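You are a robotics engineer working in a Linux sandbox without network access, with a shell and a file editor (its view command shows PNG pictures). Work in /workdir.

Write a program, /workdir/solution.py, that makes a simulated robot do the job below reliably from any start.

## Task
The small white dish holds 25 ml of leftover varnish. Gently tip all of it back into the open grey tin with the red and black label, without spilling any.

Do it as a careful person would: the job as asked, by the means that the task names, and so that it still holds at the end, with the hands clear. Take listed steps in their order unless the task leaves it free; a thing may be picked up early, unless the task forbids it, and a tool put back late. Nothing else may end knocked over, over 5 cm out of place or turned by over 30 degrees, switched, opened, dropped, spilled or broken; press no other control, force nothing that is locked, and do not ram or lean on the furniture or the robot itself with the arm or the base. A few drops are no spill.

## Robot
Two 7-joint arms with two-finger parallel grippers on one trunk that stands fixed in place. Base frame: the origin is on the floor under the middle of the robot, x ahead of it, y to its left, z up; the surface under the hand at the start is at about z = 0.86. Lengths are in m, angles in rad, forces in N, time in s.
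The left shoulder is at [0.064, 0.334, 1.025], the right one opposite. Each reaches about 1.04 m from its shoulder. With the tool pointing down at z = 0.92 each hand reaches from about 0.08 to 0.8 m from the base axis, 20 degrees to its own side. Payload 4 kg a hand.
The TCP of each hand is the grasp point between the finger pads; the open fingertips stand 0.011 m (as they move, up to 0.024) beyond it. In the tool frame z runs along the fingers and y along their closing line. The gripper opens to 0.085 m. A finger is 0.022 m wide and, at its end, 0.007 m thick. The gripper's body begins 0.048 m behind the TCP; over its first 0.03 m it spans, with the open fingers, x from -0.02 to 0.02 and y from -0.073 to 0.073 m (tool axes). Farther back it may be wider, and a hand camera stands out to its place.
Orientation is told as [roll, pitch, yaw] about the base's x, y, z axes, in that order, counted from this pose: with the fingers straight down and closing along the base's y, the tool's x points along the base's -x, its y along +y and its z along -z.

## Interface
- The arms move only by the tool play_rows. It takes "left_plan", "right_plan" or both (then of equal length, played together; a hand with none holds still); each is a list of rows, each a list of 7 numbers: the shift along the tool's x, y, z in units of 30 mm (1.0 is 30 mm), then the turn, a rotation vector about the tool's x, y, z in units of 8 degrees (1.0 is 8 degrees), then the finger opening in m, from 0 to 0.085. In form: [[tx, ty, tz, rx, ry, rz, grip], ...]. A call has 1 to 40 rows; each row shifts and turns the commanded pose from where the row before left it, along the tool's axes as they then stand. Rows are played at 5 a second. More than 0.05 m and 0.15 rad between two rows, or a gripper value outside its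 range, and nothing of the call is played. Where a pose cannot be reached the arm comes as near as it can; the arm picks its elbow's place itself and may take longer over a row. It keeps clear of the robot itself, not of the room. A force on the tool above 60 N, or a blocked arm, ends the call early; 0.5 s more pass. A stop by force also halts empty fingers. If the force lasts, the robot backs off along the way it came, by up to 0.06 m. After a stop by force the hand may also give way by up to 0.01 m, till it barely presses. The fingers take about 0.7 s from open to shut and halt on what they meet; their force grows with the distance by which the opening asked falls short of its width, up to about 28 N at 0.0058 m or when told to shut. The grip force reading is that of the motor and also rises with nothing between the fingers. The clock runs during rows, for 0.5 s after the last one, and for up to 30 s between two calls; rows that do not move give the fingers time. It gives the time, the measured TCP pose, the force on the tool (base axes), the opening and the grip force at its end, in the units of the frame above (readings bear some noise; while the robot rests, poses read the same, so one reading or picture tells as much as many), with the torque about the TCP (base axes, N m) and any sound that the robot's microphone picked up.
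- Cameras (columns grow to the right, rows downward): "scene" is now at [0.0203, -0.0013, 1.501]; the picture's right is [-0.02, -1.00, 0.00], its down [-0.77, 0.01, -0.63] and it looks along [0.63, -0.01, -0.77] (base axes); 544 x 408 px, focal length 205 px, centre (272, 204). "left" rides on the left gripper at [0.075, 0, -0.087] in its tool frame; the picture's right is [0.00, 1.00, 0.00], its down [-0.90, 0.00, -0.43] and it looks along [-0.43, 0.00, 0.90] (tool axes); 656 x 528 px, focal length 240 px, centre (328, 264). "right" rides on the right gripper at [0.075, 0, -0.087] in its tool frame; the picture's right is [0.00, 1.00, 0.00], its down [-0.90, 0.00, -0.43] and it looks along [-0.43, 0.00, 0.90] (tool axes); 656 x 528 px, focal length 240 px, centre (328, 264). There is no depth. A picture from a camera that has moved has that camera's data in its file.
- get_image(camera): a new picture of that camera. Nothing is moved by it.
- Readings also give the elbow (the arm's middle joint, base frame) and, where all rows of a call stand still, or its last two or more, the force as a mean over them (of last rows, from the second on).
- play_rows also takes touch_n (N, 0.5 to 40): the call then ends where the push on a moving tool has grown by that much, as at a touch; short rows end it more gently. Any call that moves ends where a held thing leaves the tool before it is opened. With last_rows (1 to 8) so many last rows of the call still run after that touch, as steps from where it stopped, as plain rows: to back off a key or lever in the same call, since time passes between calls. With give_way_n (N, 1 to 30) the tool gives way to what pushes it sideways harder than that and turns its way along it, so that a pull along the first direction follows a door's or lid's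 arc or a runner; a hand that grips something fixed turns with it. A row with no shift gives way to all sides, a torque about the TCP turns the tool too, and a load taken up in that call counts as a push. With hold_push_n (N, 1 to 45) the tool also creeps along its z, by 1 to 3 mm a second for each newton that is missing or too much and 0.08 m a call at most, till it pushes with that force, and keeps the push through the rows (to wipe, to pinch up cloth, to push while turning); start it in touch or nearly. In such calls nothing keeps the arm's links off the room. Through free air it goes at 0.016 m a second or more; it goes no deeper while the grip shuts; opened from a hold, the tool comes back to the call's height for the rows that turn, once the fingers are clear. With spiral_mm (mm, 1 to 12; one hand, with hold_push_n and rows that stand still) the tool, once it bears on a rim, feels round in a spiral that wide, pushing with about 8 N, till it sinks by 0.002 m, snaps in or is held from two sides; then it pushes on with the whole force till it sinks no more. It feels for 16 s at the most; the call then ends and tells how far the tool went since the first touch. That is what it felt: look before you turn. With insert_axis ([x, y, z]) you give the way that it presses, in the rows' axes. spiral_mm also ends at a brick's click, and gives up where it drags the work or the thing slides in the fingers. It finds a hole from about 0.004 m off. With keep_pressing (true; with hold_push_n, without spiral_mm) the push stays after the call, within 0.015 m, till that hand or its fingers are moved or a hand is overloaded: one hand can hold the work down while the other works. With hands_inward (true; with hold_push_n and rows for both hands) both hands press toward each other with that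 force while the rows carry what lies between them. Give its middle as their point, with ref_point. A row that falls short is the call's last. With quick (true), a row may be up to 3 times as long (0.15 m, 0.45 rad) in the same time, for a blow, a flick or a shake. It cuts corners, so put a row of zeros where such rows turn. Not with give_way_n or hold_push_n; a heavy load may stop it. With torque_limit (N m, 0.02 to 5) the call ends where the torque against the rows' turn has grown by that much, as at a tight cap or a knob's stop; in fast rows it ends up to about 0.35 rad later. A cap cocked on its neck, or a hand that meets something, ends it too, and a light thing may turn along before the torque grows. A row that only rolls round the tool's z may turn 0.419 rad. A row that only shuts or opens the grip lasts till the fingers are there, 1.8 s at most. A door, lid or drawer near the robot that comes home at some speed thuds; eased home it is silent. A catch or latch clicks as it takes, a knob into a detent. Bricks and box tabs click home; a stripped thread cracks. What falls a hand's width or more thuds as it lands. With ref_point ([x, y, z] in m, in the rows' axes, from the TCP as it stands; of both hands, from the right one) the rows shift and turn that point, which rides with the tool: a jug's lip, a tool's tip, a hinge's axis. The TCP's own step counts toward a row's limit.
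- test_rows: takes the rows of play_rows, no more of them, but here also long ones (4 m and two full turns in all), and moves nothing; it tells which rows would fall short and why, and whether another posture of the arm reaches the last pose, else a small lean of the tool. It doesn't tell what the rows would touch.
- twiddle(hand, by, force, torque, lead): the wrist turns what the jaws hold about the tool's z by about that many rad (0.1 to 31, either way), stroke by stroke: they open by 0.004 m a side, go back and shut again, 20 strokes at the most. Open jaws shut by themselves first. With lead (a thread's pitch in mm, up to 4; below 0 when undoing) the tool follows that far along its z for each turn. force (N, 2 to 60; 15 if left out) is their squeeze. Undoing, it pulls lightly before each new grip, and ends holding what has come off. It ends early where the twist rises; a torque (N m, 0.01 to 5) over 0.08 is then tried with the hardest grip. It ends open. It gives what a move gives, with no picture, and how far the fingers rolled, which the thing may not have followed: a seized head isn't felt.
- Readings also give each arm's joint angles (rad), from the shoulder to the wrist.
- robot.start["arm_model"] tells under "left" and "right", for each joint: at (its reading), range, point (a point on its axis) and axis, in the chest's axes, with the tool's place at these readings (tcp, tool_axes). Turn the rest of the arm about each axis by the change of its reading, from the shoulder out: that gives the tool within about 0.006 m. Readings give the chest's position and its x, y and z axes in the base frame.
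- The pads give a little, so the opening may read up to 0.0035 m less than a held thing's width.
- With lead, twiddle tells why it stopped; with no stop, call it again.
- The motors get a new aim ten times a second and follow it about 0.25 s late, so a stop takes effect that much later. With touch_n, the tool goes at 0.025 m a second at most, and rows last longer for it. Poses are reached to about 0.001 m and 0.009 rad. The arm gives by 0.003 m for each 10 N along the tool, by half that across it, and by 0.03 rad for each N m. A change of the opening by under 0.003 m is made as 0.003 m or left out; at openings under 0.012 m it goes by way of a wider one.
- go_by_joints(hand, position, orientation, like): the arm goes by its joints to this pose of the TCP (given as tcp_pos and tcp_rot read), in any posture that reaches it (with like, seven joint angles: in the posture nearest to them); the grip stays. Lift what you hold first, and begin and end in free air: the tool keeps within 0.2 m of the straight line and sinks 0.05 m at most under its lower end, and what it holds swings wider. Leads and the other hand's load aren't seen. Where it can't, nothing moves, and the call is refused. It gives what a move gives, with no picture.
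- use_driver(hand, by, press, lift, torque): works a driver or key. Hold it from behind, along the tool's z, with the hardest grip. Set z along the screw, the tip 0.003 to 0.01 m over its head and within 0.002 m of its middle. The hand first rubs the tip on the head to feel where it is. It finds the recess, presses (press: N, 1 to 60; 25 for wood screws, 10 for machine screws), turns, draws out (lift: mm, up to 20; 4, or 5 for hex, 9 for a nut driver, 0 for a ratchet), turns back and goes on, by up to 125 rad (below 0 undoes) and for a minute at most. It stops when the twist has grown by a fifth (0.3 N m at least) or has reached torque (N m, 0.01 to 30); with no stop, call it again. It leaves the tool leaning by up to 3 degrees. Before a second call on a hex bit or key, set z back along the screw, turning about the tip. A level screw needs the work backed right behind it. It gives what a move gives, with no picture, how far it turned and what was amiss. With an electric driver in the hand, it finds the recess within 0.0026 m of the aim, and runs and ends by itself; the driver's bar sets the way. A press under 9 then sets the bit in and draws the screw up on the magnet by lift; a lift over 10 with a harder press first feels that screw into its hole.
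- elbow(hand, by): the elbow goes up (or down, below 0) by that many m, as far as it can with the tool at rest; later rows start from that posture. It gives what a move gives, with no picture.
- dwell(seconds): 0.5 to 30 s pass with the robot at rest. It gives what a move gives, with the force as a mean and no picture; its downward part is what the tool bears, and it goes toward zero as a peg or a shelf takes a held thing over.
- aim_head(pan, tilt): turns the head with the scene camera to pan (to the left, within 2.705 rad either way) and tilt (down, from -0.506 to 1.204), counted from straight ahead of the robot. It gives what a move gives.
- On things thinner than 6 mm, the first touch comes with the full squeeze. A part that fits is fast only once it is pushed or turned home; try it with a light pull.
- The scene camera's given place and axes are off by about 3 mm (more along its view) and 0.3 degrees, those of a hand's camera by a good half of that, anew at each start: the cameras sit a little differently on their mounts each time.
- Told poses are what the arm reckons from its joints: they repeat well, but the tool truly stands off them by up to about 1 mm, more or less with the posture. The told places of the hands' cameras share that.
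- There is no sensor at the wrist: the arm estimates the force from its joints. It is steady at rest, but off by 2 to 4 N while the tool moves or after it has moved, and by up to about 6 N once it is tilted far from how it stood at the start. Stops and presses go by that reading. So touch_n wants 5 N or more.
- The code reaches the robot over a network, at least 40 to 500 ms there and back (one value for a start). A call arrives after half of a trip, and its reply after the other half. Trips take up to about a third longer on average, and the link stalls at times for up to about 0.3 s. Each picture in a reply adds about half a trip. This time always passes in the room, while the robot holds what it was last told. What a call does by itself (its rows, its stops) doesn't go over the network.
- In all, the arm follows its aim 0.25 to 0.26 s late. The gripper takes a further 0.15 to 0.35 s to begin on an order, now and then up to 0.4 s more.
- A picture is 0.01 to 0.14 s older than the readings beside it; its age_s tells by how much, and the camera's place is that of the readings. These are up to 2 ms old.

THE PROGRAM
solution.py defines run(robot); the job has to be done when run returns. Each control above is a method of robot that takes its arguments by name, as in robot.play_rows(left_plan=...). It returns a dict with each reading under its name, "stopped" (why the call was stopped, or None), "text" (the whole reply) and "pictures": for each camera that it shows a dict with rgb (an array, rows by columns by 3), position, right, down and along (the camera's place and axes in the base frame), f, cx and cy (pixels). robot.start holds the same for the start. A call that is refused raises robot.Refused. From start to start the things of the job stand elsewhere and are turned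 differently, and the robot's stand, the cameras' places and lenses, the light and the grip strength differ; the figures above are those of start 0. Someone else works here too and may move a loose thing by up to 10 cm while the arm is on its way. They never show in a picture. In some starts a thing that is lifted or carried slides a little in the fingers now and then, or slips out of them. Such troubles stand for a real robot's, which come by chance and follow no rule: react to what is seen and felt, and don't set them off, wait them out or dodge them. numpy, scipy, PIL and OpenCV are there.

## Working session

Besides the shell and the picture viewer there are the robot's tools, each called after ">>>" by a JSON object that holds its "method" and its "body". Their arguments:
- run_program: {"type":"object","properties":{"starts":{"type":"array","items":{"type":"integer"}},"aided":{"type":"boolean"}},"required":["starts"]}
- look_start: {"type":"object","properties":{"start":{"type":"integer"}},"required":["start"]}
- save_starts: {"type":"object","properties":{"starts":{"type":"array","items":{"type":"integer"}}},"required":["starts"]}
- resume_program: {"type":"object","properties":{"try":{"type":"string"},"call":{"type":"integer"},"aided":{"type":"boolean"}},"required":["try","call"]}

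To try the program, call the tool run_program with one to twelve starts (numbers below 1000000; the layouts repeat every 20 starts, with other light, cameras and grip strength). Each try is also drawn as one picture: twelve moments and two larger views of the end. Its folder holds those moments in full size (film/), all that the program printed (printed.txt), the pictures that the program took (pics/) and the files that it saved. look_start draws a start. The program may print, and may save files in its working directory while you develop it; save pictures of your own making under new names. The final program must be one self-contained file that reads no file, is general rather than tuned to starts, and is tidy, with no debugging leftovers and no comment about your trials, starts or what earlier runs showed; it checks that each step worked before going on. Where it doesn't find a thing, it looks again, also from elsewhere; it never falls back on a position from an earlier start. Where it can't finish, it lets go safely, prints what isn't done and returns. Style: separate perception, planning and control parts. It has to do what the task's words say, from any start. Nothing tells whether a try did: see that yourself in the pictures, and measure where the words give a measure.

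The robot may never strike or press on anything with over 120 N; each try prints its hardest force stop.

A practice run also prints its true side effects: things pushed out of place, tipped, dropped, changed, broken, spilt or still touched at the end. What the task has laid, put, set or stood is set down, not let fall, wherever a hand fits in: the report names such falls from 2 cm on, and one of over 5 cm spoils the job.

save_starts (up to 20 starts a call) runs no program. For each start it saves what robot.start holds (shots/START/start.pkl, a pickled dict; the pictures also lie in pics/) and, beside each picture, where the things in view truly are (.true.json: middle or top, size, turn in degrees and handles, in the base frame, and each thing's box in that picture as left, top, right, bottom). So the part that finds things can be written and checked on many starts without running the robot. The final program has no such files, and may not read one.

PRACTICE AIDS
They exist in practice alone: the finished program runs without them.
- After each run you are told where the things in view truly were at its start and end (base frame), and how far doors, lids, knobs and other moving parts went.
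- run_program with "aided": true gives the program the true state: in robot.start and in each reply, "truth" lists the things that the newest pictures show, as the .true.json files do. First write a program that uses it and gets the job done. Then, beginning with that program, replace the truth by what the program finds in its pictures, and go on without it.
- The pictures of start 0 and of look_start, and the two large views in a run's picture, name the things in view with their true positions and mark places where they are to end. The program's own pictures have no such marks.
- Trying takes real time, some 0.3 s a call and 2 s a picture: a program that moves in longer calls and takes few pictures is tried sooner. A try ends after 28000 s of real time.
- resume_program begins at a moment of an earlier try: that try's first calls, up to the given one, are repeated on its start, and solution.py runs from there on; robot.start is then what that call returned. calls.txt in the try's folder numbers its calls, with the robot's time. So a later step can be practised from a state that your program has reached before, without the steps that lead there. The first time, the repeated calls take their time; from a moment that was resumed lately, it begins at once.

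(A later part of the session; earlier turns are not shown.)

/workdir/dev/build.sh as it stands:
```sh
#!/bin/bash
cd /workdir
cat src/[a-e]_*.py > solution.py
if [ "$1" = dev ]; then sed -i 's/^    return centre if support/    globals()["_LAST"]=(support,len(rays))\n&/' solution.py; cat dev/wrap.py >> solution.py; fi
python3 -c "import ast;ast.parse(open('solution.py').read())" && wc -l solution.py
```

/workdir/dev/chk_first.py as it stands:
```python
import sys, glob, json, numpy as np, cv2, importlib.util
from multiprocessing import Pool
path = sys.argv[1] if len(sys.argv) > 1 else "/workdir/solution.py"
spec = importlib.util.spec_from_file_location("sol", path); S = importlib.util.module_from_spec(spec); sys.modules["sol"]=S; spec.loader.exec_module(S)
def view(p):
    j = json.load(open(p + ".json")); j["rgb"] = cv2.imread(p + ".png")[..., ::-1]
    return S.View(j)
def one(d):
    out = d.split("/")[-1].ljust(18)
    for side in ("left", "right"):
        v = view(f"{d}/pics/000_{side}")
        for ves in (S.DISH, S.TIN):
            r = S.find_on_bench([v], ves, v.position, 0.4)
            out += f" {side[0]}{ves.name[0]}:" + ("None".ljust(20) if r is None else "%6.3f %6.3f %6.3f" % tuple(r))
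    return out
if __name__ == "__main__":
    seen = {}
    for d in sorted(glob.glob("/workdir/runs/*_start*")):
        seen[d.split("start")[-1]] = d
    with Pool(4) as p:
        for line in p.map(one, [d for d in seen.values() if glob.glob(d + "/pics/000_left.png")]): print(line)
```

View /workdir/pics/b.png

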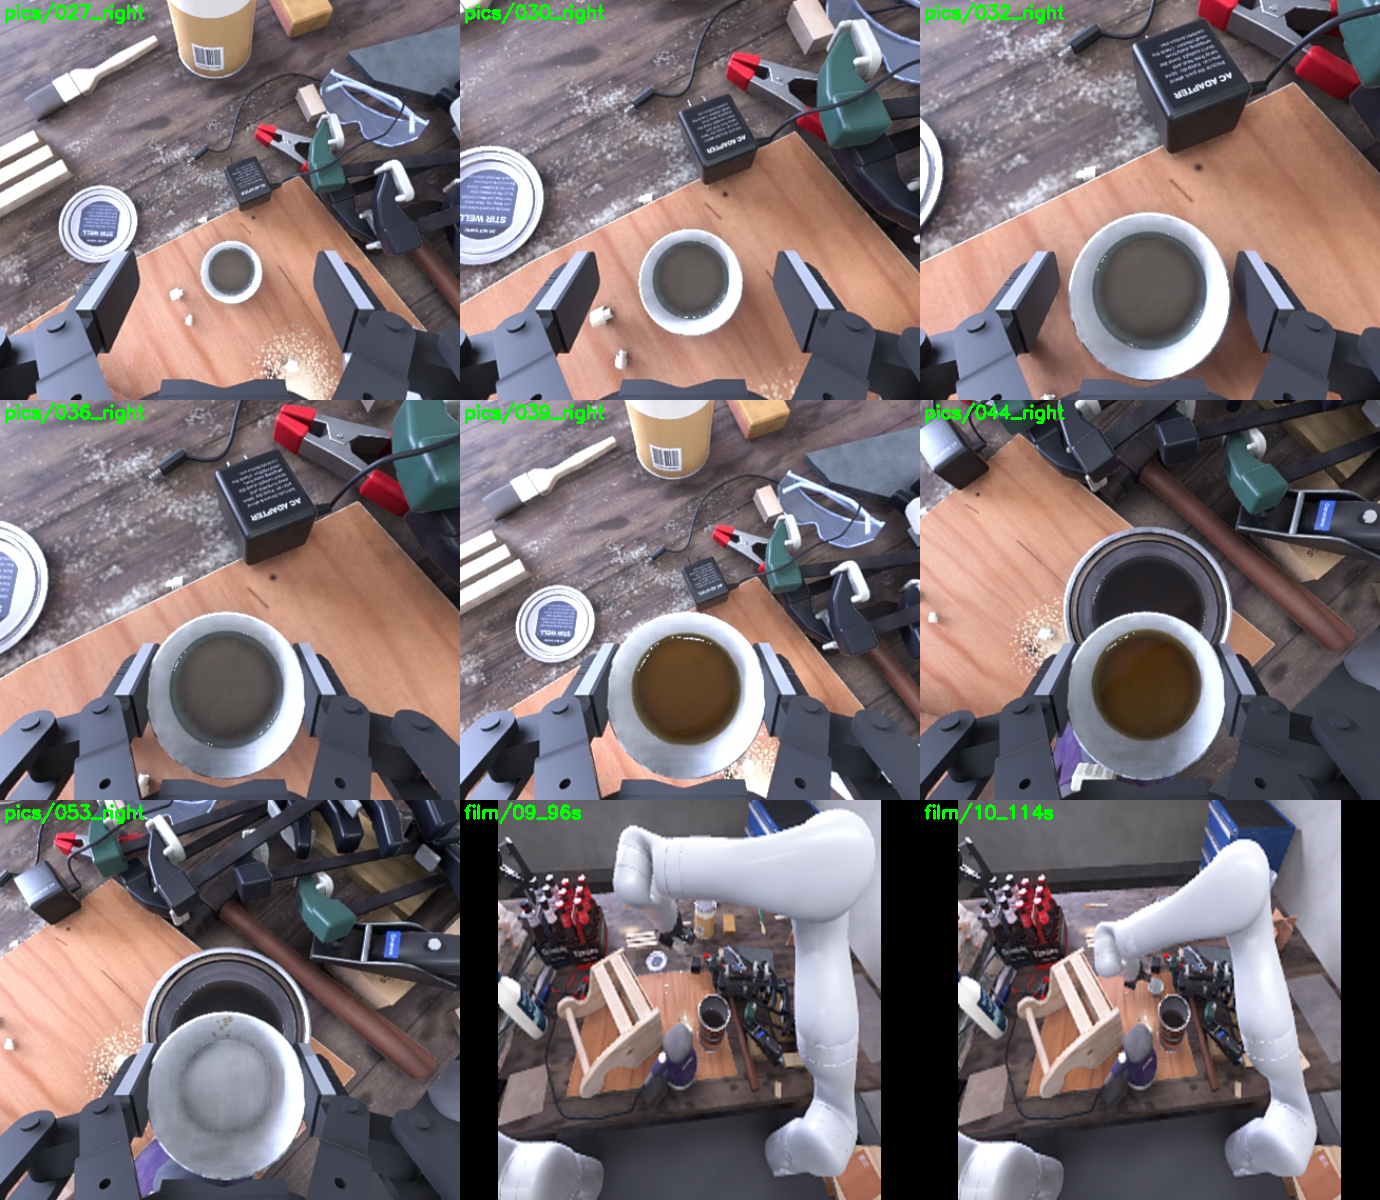

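```bash
cd /workdir && cat > dev/probe.py <<'EOF'
import cv2, numpy as np
def run(robot):
    s = robot.start
    print({k: v for k, v in s.items() if k.startswith("right") or k in ("t", "stopped")})
    print(s["text"][:600])
    r = robot.get_image(camera="right")
    print([t for t in r.get("truth", []) if "dish" in t["name"]])
    r = robot.get_image(camera="scene")
    print([t for t in r.get("truth", []) if "dish" in t["name"]])
EOF
cp dev/probe.py solution.py
```

```text
(no output)
```

>>> {"method": "resume_program", "body": {"try": "028_start341221", "call": 44, "aided": true}}

```text
start 341221: the program ran to its end; ended at 101 s after 2 calls; force stops 0; side effects: none; picture: runs/029_start341221/film.png
truly, at the start (base frame, m): glue dish middle [0.543, -0.018, 0.881], turned 0.0 degrees; polyurethane tin middle [0.357, -0.121, 0.926], turned -137.0 degrees; speed dial middle [0.238, 0.053, 1.012], turned to 100.0 degrees (shut 0.0, open 200.0); sander switch middle [0.307, -0.03, 0.999], slid to -0.004 (shut -0.004, open 0.004); orbital sander middle [0.255, 0.031, 0.951], turned 128.0 degrees; green-jawed bar clamp middle [0.345, -0.406, 0.904], turned 70.0 degrees; beer caddy middle [0.392, 0.256, 0.942], turned 32.0 degrees; block plane middle [0.3, -0.297, 0.926], turned 33.0 degrees; black-jawed bar clamp middle [0.4, -0.383, 0.915], turned 60.0 degrees; black-jawed bar clamp middle [0.49, -0.331, 0.945], turned 79.0 degrees; clamp trigger middle [0.401, -0.363, 0.948], turned to -0.0 degrees (shut 0.0, open 22.0); cardboard box lid middle [0.307, -0.3, 0.904], turned to -0.0 degrees (shut 0.0, open 150.0); clamp release lever middle [0.435, -0.357, 0.948], turned to -0.0 degrees (shut 0.0, open 14.0); clamp trigger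 middle [0.313, -0.379, 0.942], turned to -0.0 degrees (shut 0.0, open 22.0); dust box middle [0.209, 0.09, 0.912], turned 128.0 degrees; claw hammer middle [0.346, -0.249, 0.872], turned 4.0 degrees
truly, at the end (base frame, m): glue dish middle [0.52, -0.078, 0.881], turned -6.0 degrees; polyurethane tin middle [0.357, -0.121, 0.926], turned -137.0 degrees; wood shaving middle [0.553, 0.052, 0.871], turned 175.0 degrees; wood shaving middle [0.616, -0.018, 0.863], turned -20.0 degrees; mains adapter middle [0.632, -0.097, 0.88], turned 82.0 degrees; wood shaving middle [0.418, -0.025, 0.871], turned 120.0 degrees; barrel plug middle [0.697, -0.054, 0.864], turned 100.0 degrees; spring clamp handle middle [0.63, -0.161, 0.869], turned to -0.0 degrees (shut 0.0, open 34.0); green-jawed bar clamp middle [0.554, -0.309, 0.913], turned 68.0 degrees; black-jawed bar clamp middle [0.502, -0.309, 0.895], turned 79.0 degrees; polyurethane tin lid middle [0.68, 0.1, 0.863], turned 90.0 degrees; black-jawed bar clamp middle [0.491, -0.331, 0.945], turned 79.0 degrees; plywood work board middle [0.424, 0.1, 0.863], turned 90.0 degrees; spring clamp middle [0.648, -0.184, 0.869], turned -146.0 degrees; adapter lead middle [0.661, -0.205, 0.886]; sander switch middle [0.307, -0.03, 0.999], slid to -0.004 (shut -0.004, open 0.004)
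truly, parts that move: speed dial turns from 0 (shut) to 200 (open) degrees: 100 at the start, 100 to 100 on the way, 100 at the end; sander switch slides from -4 (shut) to 4 (open) mm: -4 at the start, -4 to -4 on the way, -4 at the end; clamp trigger turns from 0 (shut) to 22 (open) degrees: -0 at the start, -0 to -0 on the way, -0 at the end; cardboard box lid turns from 0 (shut) to 150 (open) degrees: -0 at the start, -0 to -0 on the way, -0 at the end; clamp release lever turns from 0 (shut) to 14 (open) degrees: -0 at the start, -0 to -0 on the way, -0 at the end; clamp trigger turns from 0 (shut) to 22 (open) degrees: -0 at the start, -0 to -0 on the way, -0 at the end; clamp release lever turns from 0 (shut) to 14 (open) degrees: -0 at the start, -0 to -0 on the way, -0 at the end; clamp release lever turns from 0 (shut) to 14 (open) degrees: -0 at the start, -0 to -0 on the way, -0 at the end
{'stopped': 'stopped in row 11 (right hand): the held thing left the tool; the commanded pose is now the measured one', 't': 100.3, 'right_tcp_pos': [0.5473, -0.0192, 0.9851], 'right_tcp_rot': [-0.002, 0.632, 2.614], 'right_contact_force': [0.3, -1.2, -0.1], 'right_torque': [0.22, 0.12, 0.48], 'right_finger_gap': 0.0552, 'right_gripper_force': 0.1, 'right_joint angles': [0.621, 0.648, -0.452, 1.414, 0.958, 1.272, -1.883], 'right_elbow': [0.2678, -0.1889, 1.3621], "right joints allow a turn about the tool's z of": [1.222, -5.061]}
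t: 100.3
left_tcp_pos: [0.4202, 0.3803, 1.2502]
left_tcp_rot: [-0.002, 0.003, 0.7]
left_contact_force: [-2.4, 0.9, 0.8]
left_torque: [0.24, -0.16, 0.03]
left_finger_gap: 0.0852
left_gripper_force: 0.2
left_joint angles: [0.077, 0.175, 0.305, 1.009, -0.061, 1.967, 2.642]
left_elbow: [0.135, 0.3301, 1.439]
right_tcp_pos: [0.5473, -0.0192, 0.9851]
right_tcp_rot: [-0.002, 0.632, 2.614]
right_contact_force: [0.3, -1.2, -0.1]
right_torque: [0.22, 0.12, 0.48]
right_finger_gap: 0.0552
right_gripper_force: 0.1
right_joint angles: [0.621, 0.648, -0.452, 1.414, 0.958, 1.272, -1.883]
right_elbow: [0.2678,
[{'name': 'glue dish', 'centre': [0.519, -0.078, 0.882], 'size': [0.068, 0.066, 0.031], 'yaw': -6.0, 'tilt': 1, 'foot_top_z': [0.866, 0.899]}]
[{'name': 'glue dish', 'centre': [0.52, -0.078, 0.881], 'size': [0.068, 0.066, 0.031], 'yaw': -6.0, 'tilt': 0, 'foot_top_z': [0.866, 0.897]}]
```

>>> {"method": "resume_program", "body": {"try": "028_start341221", "call": 45, "aided": true}}

```text
start 341221: the program ran to its end; ended at 108 s after 2 calls; force stops 0; side effects: glue dish is still touched; picture: runs/030_start341221/film.png
truly, at the start (base frame, m): glue dish middle [0.543, -0.018, 0.881], turned 0.0 degrees; polyurethane tin middle [0.357, -0.121, 0.926], turned -137.0 degrees; speed dial middle [0.238, 0.053, 1.012], turned to 100.0 degrees (shut 0.0, open 200.0); sander switch middle [0.307, -0.03, 0.999], slid to -0.004 (shut -0.004, open 0.004); orbital sander middle [0.255, 0.031, 0.951], turned 128.0 degrees; green-jawed bar clamp middle [0.345, -0.406, 0.904], turned 70.0 degrees; beer caddy middle [0.392, 0.256, 0.942], turned 32.0 degrees; block plane middle [0.3, -0.297, 0.926], turned 33.0 degrees; black-jawed bar clamp middle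 [0.4, -0.383, 0.915], turned 60.0 degrees; black-jawed bar clamp middle [0.49, -0.331, 0.945], turned 79.0 degrees; clamp trigger middle [0.401, -0.363, 0.948], turned to -0.0 degrees (shut 0.0, open 22.0); cardboard box lid middle [0.307, -0.3, 0.904], turned to -0.0 degrees (shut 0.0, open 150.0); clamp release lever middle [0.435, -0.357, 0.948], turned to -0.0 degrees (shut 0.0, open 14.0); clamp trigger middle [0.313, -0.379, 0.942], turned to -0.0 degrees (shut 0.0, open 22.0); dust box middle [0.209, 0.09, 0.912], turned 128.0 degrees; claw hammer middle [0.346, -0.249, 0.872], turned 4.0 degrees
truly, at the end (base frame, m): glue dish middle [0.542, -0.017, 0.882], turned -3.0 degrees; polyurethane tin middle [0.357, -0.121, 0.926], turned -137.0 degrees; wood shaving middle [0.553, 0.052, 0.871], turned 175.0 degrees; wood shaving middle [0.616, -0.018, 0.863], turned -20.0 degrees; wood shaving middle [0.519, 0.053, 0.869], turned -130.0 degrees; mains adapter middle [0.632, -0.097, 0.88], turned 82.0 degrees; wood shaving middle [0.418, -0.025, 0.871], turned 120.0 degrees; barrel plug middle [0.697, -0.054, 0.864], turned 100.0 degrees; spring clamp handle middle [0.63, -0.161, 0.869], turned to -0.0 degrees (shut 0.0, open 34.0); polyurethane tin lid middle [0.68, 0.1, 0.863], turned 90.0 degrees; plywood work board middle [0.424, 0.1, 0.863], turned 90.0 degrees; black-jawed bar clamp middle [0.502, -0.309, 0.895], turned 79.0 degrees; green-jawed bar clamp middle [0.554, -0.309, 0.913], turned 68.0 degrees; spring clamp middle [0.648, -0.184, 0.869], turned -146.0 degrees; black-jawed bar clamp middle [0.491, -0.331, 0.945], turned 79.0 degrees; adapter lead middle [0.661, -0.205, 0.886]
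truly, parts that move: speed dial turns from 0 (shut) to 200 (open) degrees: 100 at the start, 100 to 100 on the way, 100 at the end; sander switch slides from -4 (shut) to 4 (open) mm: -4 at the start, -4 to -4 on the way, -4 at the end; clamp trigger turns from 0 (shut) to 22 (open) degrees: -0 at the start, -0 to -0 on the way, -0 at the end; cardboard box lid turns from 0 (shut) to 150 (open) degrees: -0 at the start, -0 to -0 on the way, -0 at the end; clamp release lever turns from 0 (shut) to 14 (open) degrees: -0 at the start, -0 to -0 on the way, -0 at the end; clamp trigger turns from 0 (shut) to 22 (open) degrees: -0 at the start, -0 to -0 on the way, -0 at the end; spring clamp handle turns from 0 (shut) to 34 (open) degrees: -0 at the start, -0 to -0 on the way, -0 at the end
{'stopped': "stopped in row 17 (right hand): the force on the tool changed by as much as was asked; the commanded pose now lies on the row's line, as far along as the tool got", 't': 107.5, 'right_tcp_pos': [0.5472, -0.0186, 0.8925], 'right_tcp_rot': [-0.012, 0.632, 2.607], 'right_contact_force': [-0.2, -1.2, 1.7], 'right_torque': [0.04, 0.3, 0.45], 'right_finger_gap': 0.066, 'right_gripper_force': 41.6, 'right_joint angles': [0.635, 0.763, -0.421, 1.534, 1.072, 1.122, -2.086], 'right_elbow': [0.2958, -0.1629, 1.3311], "right joints allow a turn about the tool's z of": [1.047, -5.236]}
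t: 107.5
left_tcp_pos: [0.4201, 0.3803, 1.2502]
left_tcp_rot: [-0.002, 0.003, 0.7]
left_contact_force: [-2.5, 1.6, 0.9]
left_torque: [0.12, -0.17, -0.03]
left_finger_gap: 0.0852
left_gripper_force: 0.2
left_joint angles: [0.077, 0.175, 0.305, 1.009, -0.059, 1.967, 2.642]
left_elbow: [0.135, 0.3301, 1.439]
right_tcp_pos: [0.5472, -0.0186, 0.8925]
right_tcp_rot: [-0.012, 0.632, 2.607]
right_contact_force: [-0.2, -1.2, 1.7]
right_torque: [0.04, 0.3, 0.45]
right_finger_gap: 0.066
right_gripper_force: 41.6
right_joint angles: [0.635, 0.763, -0.421, 1.534, 1.072, 1.122, -2.086]
right_elbow: [0.2958,
[{'name': 'glue dish', 'centre': [0.542, -0.017, 0.882], 'size': [0.068, 0.066, 0.031], 'yaw': -3.0, 'tilt': 1, 'foot_top_z': [0.866, 0.897]}]
[{'name': 'glue dish', 'centre': [0.542, -0.017, 0.882], 'size': [0.068, 0.066, 0.031], 'yaw': -3.0, 'tilt': 1, 'foot_top_z': [0.866, 0.897]}]
```

>>> {"method": "resume_program", "body": {"try": "028_start341221", "call": 46, "aided": true}}

```text
start 341221: the program ran to its end; ended at 110 s after 2 calls; force stops 0; side effects: glue dish is still touched; picture: runs/031_start341221/film.png
truly, at the start (base frame, m): glue dish middle [0.543, -0.018, 0.881], turned 0.0 degrees; polyurethane tin middle [0.357, -0.121, 0.926], turned -137.0 degrees; speed dial middle [0.238, 0.053, 1.012], turned to 100.0 degrees (shut 0.0, open 200.0); sander switch middle [0.307, -0.03, 0.999], slid to -0.004 (shut -0.004, open 0.004); orbital sander middle [0.255, 0.031, 0.951], turned 128.0 degrees; green-jawed bar clamp middle [0.345, -0.406, 0.904], turned 70.0 degrees; beer caddy middle [0.392, 0.256, 0.942], turned 32.0 degrees; block plane middle [0.3, -0.297, 0.926], turned 33.0 degrees; black-jawed bar clamp middle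 [0.4, -0.383, 0.915], turned 60.0 degrees; black-jawed bar clamp middle [0.49, -0.331, 0.945], turned 79.0 degrees; clamp trigger middle [0.401, -0.363, 0.948], turned to -0.0 degrees (shut 0.0, open 22.0); cardboard box lid middle [0.307, -0.3, 0.904], turned to -0.0 degrees (shut 0.0, open 150.0); clamp release lever middle [0.435, -0.357, 0.948], turned to -0.0 degrees (shut 0.0, open 14.0); clamp trigger middle [0.313, -0.379, 0.942], turned to -0.0 degrees (shut 0.0, open 22.0); dust box middle [0.209, 0.09, 0.912], turned 128.0 degrees; claw hammer middle [0.346, -0.249, 0.872], turned 4.0 degrees
truly, at the end (base frame, m): glue dish middle [0.542, -0.017, 0.882], turned -3.0 degrees; polyurethane tin middle [0.357, -0.121, 0.926], turned -137.0 degrees; wood shaving middle [0.553, 0.052, 0.871], turned 175.0 degrees; wood shaving middle [0.616, -0.018, 0.863], turned -20.0 degrees; wood shaving middle [0.519, 0.053, 0.869], turned -130.0 degrees; mains adapter middle [0.632, -0.097, 0.88], turned 82.0 degrees; wood shaving middle [0.418, -0.025, 0.871], turned 120.0 degrees; barrel plug middle [0.697, -0.054, 0.864], turned 100.0 degrees; spring clamp handle middle [0.63, -0.161, 0.869], turned to -0.0 degrees (shut 0.0, open 34.0); polyurethane tin lid middle [0.68, 0.1, 0.863], turned 90.0 degrees; plywood work board middle [0.424, 0.1, 0.863], turned 90.0 degrees; black-jawed bar clamp middle [0.502, -0.309, 0.895], turned 79.0 degrees; green-jawed bar clamp middle [0.554, -0.309, 0.913], turned 68.0 degrees; spring clamp middle [0.648, -0.184, 0.869], turned -146.0 degrees; black-jawed bar clamp middle [0.491, -0.331, 0.945], turned 79.0 degrees; adapter lead middle [0.661, -0.205, 0.886]
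truly, parts that move: speed dial turns from 0 (shut) to 200 (open) degrees: 100 at the start, 100 to 100 on the way, 100 at the end; sander switch slides from -4 (shut) to 4 (open) mm: -4 at the start, -4 to -4 on the way, -4 at the end; clamp trigger turns from 0 (shut) to 22 (open) degrees: -0 at the start, -0 to -0 on the way, -0 at the end; cardboard box lid turns from 0 (shut) to 150 (open) degrees: -0 at the start, -0 to -0 on the way, -0 at the end; clamp release lever turns from 0 (shut) to 14 (open) degrees: -0 at the start, -0 to -0 on the way, -0 at the end; clamp trigger turns from 0 (shut) to 22 (open) degrees: -0 at the start, -0 to -0 on the way, -0 at the end; spring clamp handle turns from 0 (shut) to 34 (open) degrees: -0 at the start, -0 to -0 on the way, -0 at the end
{'stopped': "stopped in row 7 (right hand): the force on the tool changed by as much as was asked; the commanded pose now lies on the row's line, as far along as the tool got", 't': 109.5, 'right_tcp_pos': [0.5467, -0.0185, 0.8927], 'right_tcp_rot': [-0.004, 0.635, 2.613], 'right_contact_force': [-0.6, -0.6, 1.4], 'right_torque': [0.17, 0.11, 0.12], 'right_finger_gap': 0.066, 'right_gripper_force': 41.6, 'right_joint angles': [0.642, 0.766, -0.415, 1.529, 1.068, 1.131, -2.08], 'right_elbow': [0.2958, -0.1609, 1.3301], "right joints allow a turn about the tool's z of": [1.047, -5.236]}
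t: 109.5
left_tcp_pos: [0.4201, 0.3803, 1.2502]
left_tcp_rot: [-0.002, 0.003, 0.7]
left_contact_force: [-2.5, 1.5, 1.2]
left_torque: [0.15, -0.15, -0.07]
left_finger_gap: 0.0852
left_gripper_force: 0.2
left_joint angles: [0.077, 0.175, 0.305, 1.009, -0.059, 1.967, 2.642]
left_elbow: [0.135, 0.3301, 1.439]
right_tcp_pos: [0.5467, -0.0185, 0.8927]
right_tcp_rot: [-0.004, 0.635, 2.613]
right_contact_force: [-0.6, -0.6, 1.4]
right_torque: [0.17, 0.11, 0.12]
right_finger_gap: 0.066
right_gripper_force: 41.6
right_joint angles: [0.642, 0.766, -0.415, 1.529, 1.068, 1.131, -2.08]
right_elbow: [0.2958,
[{'name': 'glue dish', 'centre': [0.542, -0.017, 0.882], 'size': [0.068, 0.066, 0.031], 'yaw': -3.0, 'tilt': 1, 'foot_top_z': [0.866, 0.898]}]
[{'name': 'glue dish', 'centre': [0.542, -0.017, 0.882], 'size': [0.068, 0.066, 0.031], 'yaw': -3.0, 'tilt': 1, 'foot_top_z': [0.866, 0.898]}]
```

```bash
cd /workdir && dev/build.sh && md5sum solution.py
```

```text
863 solution.py
c2f23251ebc8292dd9a76d3125fa1a2b  solution.py
```

```bash
cd /workdir && cat > dev/probe.py <<'EOF'
import cv2, numpy as np
from scipy.spatial.transform import Rotation
def run(robot):
    def show(s, tag):
        p = np.array(s["right_tcp_pos"]); R = Rotation.from_euler("xyz", s["right_tcp_rot"]).as_matrix() @ np.diag([-1., 1, -1])
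        r = robot.get_image(camera="right")
        d = [t for t in r.get("truth", []) if "dish" in t["name"]]
        print(tag, s["t"], s["stopped"], p, s["right_finger_gap"], s["right_gripper_force"], d and (d[0]["centre"], d[0]["yaw"], d[0]["tilt"], np.round(1000 * R.T @ (np.array(d[0]["centre"]) - p), 1)))
        return R
    R = show(robot.start, "start")
    for k in range(6):
        row = [*(R.T @ [0, 0, -0.005] / 0.03), 0, 0, 0, 0.0]
        s = robot.play_rows(right_plan=[row] * 4, touch_n=8)
        R = show(s, k)
EOF
cp dev/probe.py solution.py; grep -h -E "GRIP|dwell" runs/025_start*/log.txt | head -5; cat dev/sum.py
```

```text
GRIP [ 0.4  0.2 -1.4] share 0.97
GRIP [ 0.3 -2.5 -2. ] share 0.94
GRIP [ 0.8 -2.1 -1.8] share 1.00
GRIP [-0.3 -2.5 -2.2] share 1.00
GRIP [-0.9 -0.5  1.7] share 0.00
import sys,glob,re
for d in sorted(glob.glob(f'runs/{sys.argv[1]}_*'),key=lambda x:int(x.split('start')[1])):
    L=open(d+'/log.txt').read().splitlines()
    print('==',d)
    lastD=None; lastT=None; ev=[]
    for l in L:
        if l.startswith(('PLAN','REFUSED','TIN')): print('  ',l[:170])
        elif l.startswith('GRIP'): ev.append(l[5:].replace(' share',''))
        else:
            if 'STOP' in l and not ('set_down' in l and 'as much as was asked' in l): print('  ',l[:60],l[l.index('STOP'):][:110], re.search(r'p\[.*?\]',l)[0])
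            m=re.search(r' T\[(.*?)\]',l)
            if m:
                T=[int(v) for v in m[1].split(',')]
                if lastT and max(abs(a-b) for a,b in zip(T,lastT))>3: print('   TIN MOVED',l[:50],lastT,T)
                lastT=T
            m=re.search(r' D\[(.*?)\] y\S+ t(\S+)',l); g=float(re.search(r' g(\S+) F',l)[1])
            if m:
                D=[int(v) for v in m[1].split(',')]
                if lastD and g>80 and lastg>80 and max(abs(a-b) for a,b in zip(D,lastD))>3: print('   DISH MOVED',l[:50],lastD,D)
                lastD=D; lastg=g
    print('   grips',' '.join(re.sub(r'\s+',' ',e) for e in ev))
    print('   test_rows',sum(' test ' in l for l in L),'tilts',[re.search(r' t(\d+)',l[50:])[1] for l in L if 'see_grip' in l and ' D[' in l],'mingap',min([float(re.search(r' g(\S+) F',l)[1]) for l in L if re.search(r' g(\S+) F',l)]))
```

>>> {"method": "resume_program", "body": {"try": "028_start341221", "call": 43, "aided": true}}

```text
start 341221: the program ran to its end; ended at 106 s after 13 calls; force stops 0; side effects: none; picture: runs/032_start341221/film.png
truly, at the start (base frame, m): glue dish middle [0.543, -0.018, 0.881], turned 0.0 degrees; polyurethane tin middle [0.357, -0.121, 0.926], turned -137.0 degrees; speed dial middle [0.238, 0.053, 1.012], turned to 100.0 degrees (shut 0.0, open 200.0); sander switch middle [0.307, -0.03, 0.999], slid to -0.004 (shut -0.004, open 0.004); orbital sander middle [0.255, 0.031, 0.951], turned 128.0 degrees; green-jawed bar clamp middle [0.345, -0.406, 0.904], turned 70.0 degrees; beer caddy middle [0.392, 0.256, 0.942], turned 32.0 degrees; block plane middle [0.3, -0.297, 0.926], turned 33.0 degrees; black-jawed bar clamp middle [0.4, -0.383, 0.915], turned 60.0 degrees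; black-jawed bar clamp middle [0.49, -0.331, 0.945], turned 79.0 degrees; clamp trigger middle [0.401, -0.363, 0.948], turned to -0.0 degrees (shut 0.0, open 22.0); cardboard box lid middle [0.307, -0.3, 0.904], turned to -0.0 degrees (shut 0.0, open 150.0); clamp release lever middle [0.435, -0.357, 0.948], turned to -0.0 degrees (shut 0.0, open 14.0); clamp trigger middle [0.313, -0.379, 0.942], turned to -0.0 degrees (shut 0.0, open 22.0); dust box middle [0.209, 0.09, 0.912], turned 128.0 degrees; claw hammer middle [0.346, -0.249, 0.872], turned 4.0 degrees
truly, at the end (base frame, m): glue dish middle [0.53, -0.059, 0.881], turned 22.0 degrees; polyurethane tin middle [0.357, -0.121, 0.926], turned -137.0 degrees; wood shaving middle [0.553, 0.052, 0.871], turned 175.0 degrees; wood shaving middle [0.616, -0.018, 0.863], turned -20.0 degrees; mains adapter middle [0.632, -0.097, 0.88], turned 82.0 degrees; wood shaving middle [0.418, -0.025, 0.871], turned 120.0 degrees; barrel plug middle [0.697, -0.054, 0.864], turned 100.0 degrees; spring clamp handle middle [0.63, -0.161, 0.869], turned to -0.0 degrees (shut 0.0, open 34.0); green-jawed bar clamp middle [0.554, -0.309, 0.913], turned 68.0 degrees; black-jawed bar clamp middle [0.502, -0.309, 0.895], turned 79.0 degrees; polyurethane tin lid middle [0.68, 0.1, 0.863], turned 90.0 degrees; plywood work board middle [0.424, 0.1, 0.863], turned 90.0 degrees; spring clamp middle [0.648, -0.184, 0.869], turned -146.0 degrees; black-jawed bar clamp middle [0.491, -0.331, 0.945], turned 79.0 degrees; adapter lead middle [0.661, -0.205, 0.886]; sander switch middle [0.307, -0.03, 0.999], slid to -0.004 (shut -0.004, open 0.004)
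truly, parts that move: speed dial turns from 0 (shut) to 200 (open) degrees: 100 at the start, 100 to 100 on the way, 100 at the end; sander switch slides from -4 (shut) to 4 (open) mm: -4 at the start, -4 to -4 on the way, -4 at the end; clamp trigger turns from 0 (shut) to 22 (open) degrees: -0 at the start, -0 to -0 on the way, -0 at the end; cardboard box lid turns from 0 (shut) to 150 (open) degrees: -0 at the start, -0 to -0 on the way, -0 at the end; clamp release lever turns from 0 (shut) to 14 (open) degrees: -0 at the start, -0 to -0 on the way, -0 at the end; clamp trigger turns from 0 (shut) to 22 (open) degrees: -0 at the start, -0 to -0 on the way, -0 at the end; clamp release lever turns from 0 (shut) to 14 (open) degrees: -0 at the start, -0 to -0 on the way, -0 at the end; clamp release lever turns from 0 (shut) to 14 (open) degrees: -0 at the start, -0 to -0 on the way, -0 at the end
start 96.2 None [ 0.547  -0.0196  1.072 ] 0.066 41.6 ([0.543, -0.018, 1.061], -3.0, 1, array([-9.9,  0.7,  6.4]))
0 97.8 None [ 0.5469 -0.0191  1.0519] 0.066 41.7 ([0.542, -0.017, 1.041], -3.0, 1, array([-10.7,   0.7,   5.7]))
1 99.3 None [ 0.5462 -0.0193  1.0322] 0.066 41.5 ([0.542, -0.017, 1.021], -3.0, 1, array([-10.5,   0.1,   6.2]))
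2 100.9 None [ 0.5466 -0.0191  1.0124] 0.066 41.7 ([0.542, -0.017, 1.002], -3.0, 1, array([-10.2,   0.5,   5.4]))
3 102.5 stopped in row 4 (right hand): the held thing left the tool; the commanded pose is now the measured one [ 0.5469 -0.0187  0.9922] 0.0552 0.1 ([0.53, -0.058, 0.884], -5.0, 7, array([-59.8,  42.8,  90.2]))
4 104.1 None [ 0.5464 -0.0189  0.9714] 0.0 33.8 ([0.53, -0.059, 0.881], 22.0, 0, array([-48.6,  43.1,  76.4]))
5 105.7 None [ 0.5465 -0.0185  0.9521] 0.0 33.5 ([0.53, -0.059, 0.881], 22.0, 0, array([-37.1,  43.4,  60.9]))
```

```bash
cd /workdir && dev/build.sh && md5sum solution.py; for g in 021 022 023 024 025; do python3 dev/sum.py $g; done 2>&1 | cut -c1-220 | head -90
```

```text
863 solution.py
c2f23251ebc8292dd9a76d3125fa1a2b  solution.py
== runs/021_start0
   PLAN [ 30. -90. -71.] dish [ 500.1 -109.6  898.1] tin [ 357.7 -170.3  988.5] top 1.024 clear [25. 25.]
    38   70.7 play let_go>put_back>follow                 p[498 STOP stopped in row 15 (right hand): the force on the tool changed by as much as was asked; the commanded pose p[498, -112, 909]
   PLAN [ 24.   0. -41.] dish [ 501.3 -111.5  898.1] tin [ 357.4 -170.2  988.5] top 1.024 clear [22. 25.]
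   TIN True [-0.3 -0.5  0. ] support 0.98 rays 58
    85  174.2 play let_go>put_back>follow                 p[503 STOP stopped in row 16 (right hand): the force on the tool changed by as much as was asked; the commanded pose p[503, -112, 895]
   grips [-0.3 0.2 0.7] 0.84 [ 0.1 -0.2 -0.2] 0.64 [ -0.7 0.6 -14.3] 1.00 [-0.2 0.2 0.4] 0.97 [-0.4 0.4 -0.6] 0.96 [-0.4 0.7 -0.7] 0.99 [-0.4 0. 0.3] 0.98 [-1.4 0.7 -0.2] 0.00
   test_rows 6 tilts ['0', '0', '9', '0', '1', '1', '10', '3'] mingap 65.6
== runs/021_start1
   PLAN [ 42. -10. -44.] dish [544.6 -17.3 893.6] tin [ 358.6 -120.5  984.6] top 1.02 clear [25. 25.]
   TIN True [ 0.3 -1.5  0. ] support 1.00 rays 50
    45  109.5 play let_go>put_back>follow                 p[548 STOP stopped in row 17 (right hand): the force on the tool changed by as much as was asked; the commanded pose p[548, -19, 890]
   grips [1.2 0.1 0.4] 0.99 [ 1.2 -0.1 -0.5] 0.99 [ 1.1 -0.2 -0.6] 1.00 [ 1.1 0.7 -0.5] 1.00 [ 1. 0.6 -0.7] 0.00
   test_rows 1 tilts ['0', '0', '0', '10', '0'] mingap 67.1
== runs/021_start4
   PLAN [ 30. -70. -68.] dish [561.1 -19.4 893.4] tin [ 405.6 -120.6  984.7] top 1.02 clear [25. 25.]
   TIN True [0.9 0.3 0. ] support 1.00 rays 55
    53  107.5 play let_go>put_back>follow                 p[563 STOP stopped in row 15 (right hand): the force on the tool changed by as much as was asked; the commanded pose p[563, -20, 889]
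   grips [ 0.2 -0.6 0.6] 0.92 [ 0.2 -0. -0.5] 0.84 [-0.1 -0.1 0.3] 0.98 [ 0.4 -0.1 0.5] 1.00 [0.4 0.1 0.5] 0.00
   test_rows 9 tilts ['0', '0', '0', '10', '0'] mingap 66.2
== runs/021_start5
   PLAN [ 24. -40. -44.] dish [489.8 -12.2 893. ] tin [ 355.7 -120.2  983.9] top 1.02 clear [25. 25.]
   TIN True [ 1.3 -0.1  0. ] support 1.00 rays 59
    45  111.9 play let_go>put_back>follow                 p[492 STOP stopped in row 16 (right hand): the force on the tool changed by as much as was asked; the commanded pose p[492, -13, 888]
   grips [ 0. -0.4 0.1] 0.77 [ 0.7 0.2 -0.5] 0.99 [ 0.4 0.2 -0.1] 0.88 [0.6 0.5 0.6] 0.99 [0.6 0.5 0.1] 0.00
   test_rows 1 tilts ['0', '0', '0', '10', '0'] mingap 66.5
== runs/021_start6
   PLAN [ 24. -40. -44.] dish [484.9 -13.5 893.6] tin [ 358.2 -122.5  984.3] top 1.02 clear [25. 23.]
   TIN True [-1.   1.5  0. ] support 1.00 rays 57
    45  103.8 play let_go>put_back>follow                 p[485 STOP stopped in row 15 (right hand): the force on the tool changed by as much as was asked; the commanded pose p[485, -13, 889]
   grips [ 0.3 -0.4 0.6] 0.96 [ 0.6 -0.4 0.3] 1.00 [ 0.3 -0.4 0.6] 0.96 [0.1 0.3 0.9] 0.99 [ 0.3 -0.1 0.8] 0.00
   test_rows 1 tilts ['0', '0', '0', '10', '0'] mingap 67.3
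== runs/021_start17
   PLAN [ 42. -10. -44.] dish [527.5 -21.5 896.8] tin [ 357.7 -120.2  988. ] top 1.024 clear [25. 25.]
   TIN True [-0.  1.  0.] support 1.00 rays 49
    47  115.2 play let_go>put_back>follow                 p[531 STOP stopped in row 15 (right hand): the force on the tool changed by as much as was asked; the commanded pose p[531, -22, 894]
   grips [ 0.6 -1.1 1.1] 0.99 [1.2 0.6 0. ] 0.97 [ 0.9 0.9 -0.2] 0.99 [0.1 1. 0.2] 1.00 [0.3 0.9 0.4] 0.00
   test_rows 1 tilts ['0', '0', '0', '10', '0'] mingap 66.2
== runs/022_start7
   PLAN [ 36. -30. -44.] dish [515.7 -22.2 895.3] tin [ 357.6 -117.9  986.3] top 1.02 clear [25. 25.]
   TIN True [ 1.7 -0.8  0. ] support 1.00 rays 54
   grips [0.1 0.1 0.1] 1.00 [ 0.3 3.1 -1. ] 0.95 [ 0.6 3. -0.9] 0.98 [-0.2 3.2 -0.7] 1.00 [ 0.3 3.1 -0.7] 0.00
   test_rows 1 tilts ['0', '0', '1', '10', '0'] mingap 67.2
== runs/022_start8
   PLAN [ 30. -70. -68.] dish [550.8 -31.9 899.4] tin [ 406.6 -119.7  990.2] top 1.024 clear [25. 24.]
   TIN True [ 1.3 -0.2  0. ] support 1.00 rays 56
   grips [-0.6 -0.3 0.3] 0.99 [ 0.3 0.9 -0.1] 0.97 [ 0. 0.8 -0.5] 1.00 [-0.7 1.1 -0.6] 1.00 [-1.3 -1.1 2.8] 0.00
   test_rows 9 tilts ['0', '0', '0', '8', '9'] mingap 65.2
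== runs/022_start10
   PLAN [ 36. -60. -58.] dish [562.  -56.1 895.8] tin [ 407.9 -120.5  987.1] top 1.02 clear [25. 25.]
   TIN True [ 0.4 -1.9  0. ] support 1.00 rays 54
   grips [0.7 0.6 1.4] 0.94 [1.2 0.4 1.3] 0.94 [1.2 0.6 1.6] 1.00 [1.3 0.4 1.2] 1.00 [1.1 0.2 1.6] 0.00
   test_rows 1 tilts ['0', '0', '1', '10', '0'] mingap 66.9
== runs/022_start11
   PLAN [ 36. -50. -54.] dish [521.8 -54.3 893. ] tin [ 357.7 -119.3  983.4] top 1.016 clear [25. 25.]
   TIN True [ 0.6 -1.2  0. ] support 1.00 rays 53
   grips [-0.5 -0.3 -2.2] 0.84 [ 0.1 1.6 -3.2] 0.80 [ 0. 1.3 -2.6] 1.00 [-1.1 1.1 -3.2] 1.00 [-1.1 1.2 -3. ] 0.00
   test_rows 3 tilts ['0', '0', '0', '7', '3'] mingap 66.0
== runs/022_start13
   PLAN [ 30. 160. -44.] dish [491.8 -70.  894.7] tin [ 357.8 -123.1  985.2] top 1.02 clear [19. 25.]
   TIN True [-1.9  0.1  0. ] support 1.00 rays 55
   grips [ 0.4 1. -0.3] 0.77 [-0.1 -1.4 -0.7] 1.00 [-0.1 -1.3 -0.8] 0.79 [ 0.9 -2.6 -0.5] 0.97 [ 1.1 -2.1 -0.7] 0.00
   test_rows 3 tilts ['0', '0', '0', '10', '0'] mingap 66.1
== runs/022_start14
   PLAN [ 42. -20. -44.] dish [531.7 -37.3 891.9] tin [ 356.2 -122.1  983. ] top 1.016 clear [25. 25.]
   TIN True [0.5 0.4 0. ] support 1.00 rays 49
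   grips [ 0. -0.4 -1.6] 0.99 [ 0. -0.8 -2.3] 1.00 [ 0.1 -1.2 -2. ] 1.00 [ 0.5 -0.7 -2.2] 1.00 [-0.6 -0.3 -2.1] 0.00
   test_rows 1 tilts ['0', '0', '0', '10', '3'] mingap 66.8
== runs/022_start15
   PLAN [ 24. -90. -59.] dish [546.9 -61.4 899.2] tin [ 409.1 -123.4  990.5] top 1.024 clear [23. 24.]
   TIN True [-1.9 -0.1  0. ] support 1.00 rays 57
   grips [-0.6 -0.9 1.3] 0.41 [ 0.1 -0.6 0.8] 0.18 [ 0.3 -0.8 0.7] 0.70 [-0.2 -1.7 1.1] 0.94 [-0.6 -2.8 0.2] 0.01
   test_rows 17 tilts ['0', '0', '1', '9', '8'] mingap 64.1
== runs/022_start16
   PLAN [ 36. -50. -44.] dish [517.6 -37.3 893.5] tin [ 355.8 -122.7  985.1] top 1.02 clear [25. 25.]
   TIN True [-0.4  0.9  0. ] support 1.00 rays 53
   grips [0.2 0.4 0.1] 0.65 [ 1. -1.2 -0.8] 0.56 [ 0.9 -1.5 -0.7] 0.91 [ 0.6 -1.6 -0.1] 1.00 [ 0.8 -1.3 -0.2] 0.00
   test_rows 1 tilts ['0', '0', '0', '9', '1'] mingap 67.2
== runs/022_start18
   PLAN [ 24. -10. -45.] dish [498.9 -73.7 898.1] tin [ 360.3 -123.4  987.8] top 1.024 clear [16. 23.]
   TIN True [-3.7 -0.6  0. ] support 1.00 rays 56
   grips [-0.5 -0.2 -0.2] 0.97 [-0.5 -3.2 -1.2] 0.93 [-0. -2.9 -0.9] 0.96 [-0.6 -2.7 -0.4] 0.98 [-0.2 -2.2 -0.9] 0.00
   test_rows 1 tilts ['0', '0', '1', '11', '1'] mingap 67.2
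== runs/022_start19
   PLAN [ 36. -50. -54.] dish [513.9 -55.  898.5] tin [ 357.3 -121.   989.4] top 1.024 clear [25. 24.]
   TIN True [-0.4 -0.6  0. ] support 1.00 rays 53
   grips [ 1.1 0.4 -0.7] 0.93 [ 1.4 -0.2 -1.2] 0.93 [ 1.3 -0.3 -1.4] 0.97 [ 0.9 -0.3 -0.8] 1.00 [-0.2 0.9 2.2] 0.00
   test_rows 5 tilts ['0', '0', '0', '10', '8'] mingap 64.3
== runs/023_start21
   PLAN [ 36. -70. -64.] dish [546.5 -17.  893.1] tin [ 359.4 -120.6  982.7] top 1.016 clear [25. 25.]
```

```bash
cd /workdir && python3 dev/chk_first.py | grep -E "^028"; python3 -c "
import cv2, numpy as np
ims=[cv2.imread(f'runs/{d}/pics/000_right.png') for d in ('027_start20210','028_start418928')]
cv2.imwrite('pics/b.png',np.hstack(ims))
"; wc -l src/*; cat dev/fake.py
```

```text
028_start330120    ld: 0.495 -0.106  0.908 lt: 0.357 -0.170  0.991 rd: 0.492 -0.112  0.907 rt: 0.357 -0.169  0.987
028_start352322    ld: 0.501 -0.015  0.901 lt: 0.356 -0.121  0.986 rd: 0.501 -0.020  0.907 rt: 0.359 -0.120  0.988
028_start363423    ld:None                 lt: 0.358 -0.168  0.988 rd: 0.499 -0.135  0.902 rt: 0.359 -0.171  0.984
028_start374524    ld: 0.556 -0.017  0.906 lt: 0.407 -0.120  0.989 rd: 0.548 -0.022  0.911 rt: 0.404 -0.119  0.988
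028_start385625    ld: 0.488 -0.007  0.904 lt: 0.360 -0.118  0.986 rd: 0.486 -0.014  0.904 rt: 0.358 -0.118  0.986
028_start396726    ld:None                 lt: 0.355 -0.119  0.987 rd: 0.478 -0.016  0.905 rt: 0.356 -0.120  0.987
028_start407827    ld: 0.509 -0.022  0.902 lt: 0.356 -0.120  0.984 rd: 0.507 -0.029  0.903 rt: 0.355 -0.121  0.985
028_start418928    ld:None                 lt: 0.404 -0.117  0.986 rd: 0.119 -0.317  0.889 rt: 0.406 -0.122  0.988
028_start430029    ld: 0.526 -0.071  0.902 lt: 0.359 -0.121  0.984 rd:None                 rt: 0.354 -0.121  0.989
  101 src/a_head.py
  216 src/b_percep.py
  158 src/c_plan.py
  113 src/d_ctrl.py
  275 src/e_job.py
  863 total

_sv=Job.survey; _ld=Job.lift_dish; _n=[0,0]
def _which(self): return FAKES[int(round(abs(self.arm.robot.start['right_tcp_pos'][0])*1e4))%len(FAKES)]
def _survey(self):
    _sv(self); _n[0]+=1; k=_which(self)
    if _n[0]==1:
        print('fake',k)
        if k=='dish': self.scene=replace(self.scene,dish=self.scene.dish+[0.0,0.06,0])
        if k=='dishsmall': self.scene=replace(self.scene,dish=self.scene.dish+[0.008,0.009,0])
        if k=='tin': self.scene=replace(self.scene,tin=self.scene.tin+[0.02,-0.06,0])
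def _lift(self):
    _ld(self); _n[1]+=1
    if _n[1]==1 and _which(self)=='tinlate': self.scene=replace(self.scene,tin=self.scene.tin+[0.04,-0.06,0])
Job.survey=_survey; Job.lift_dish=_lift
```

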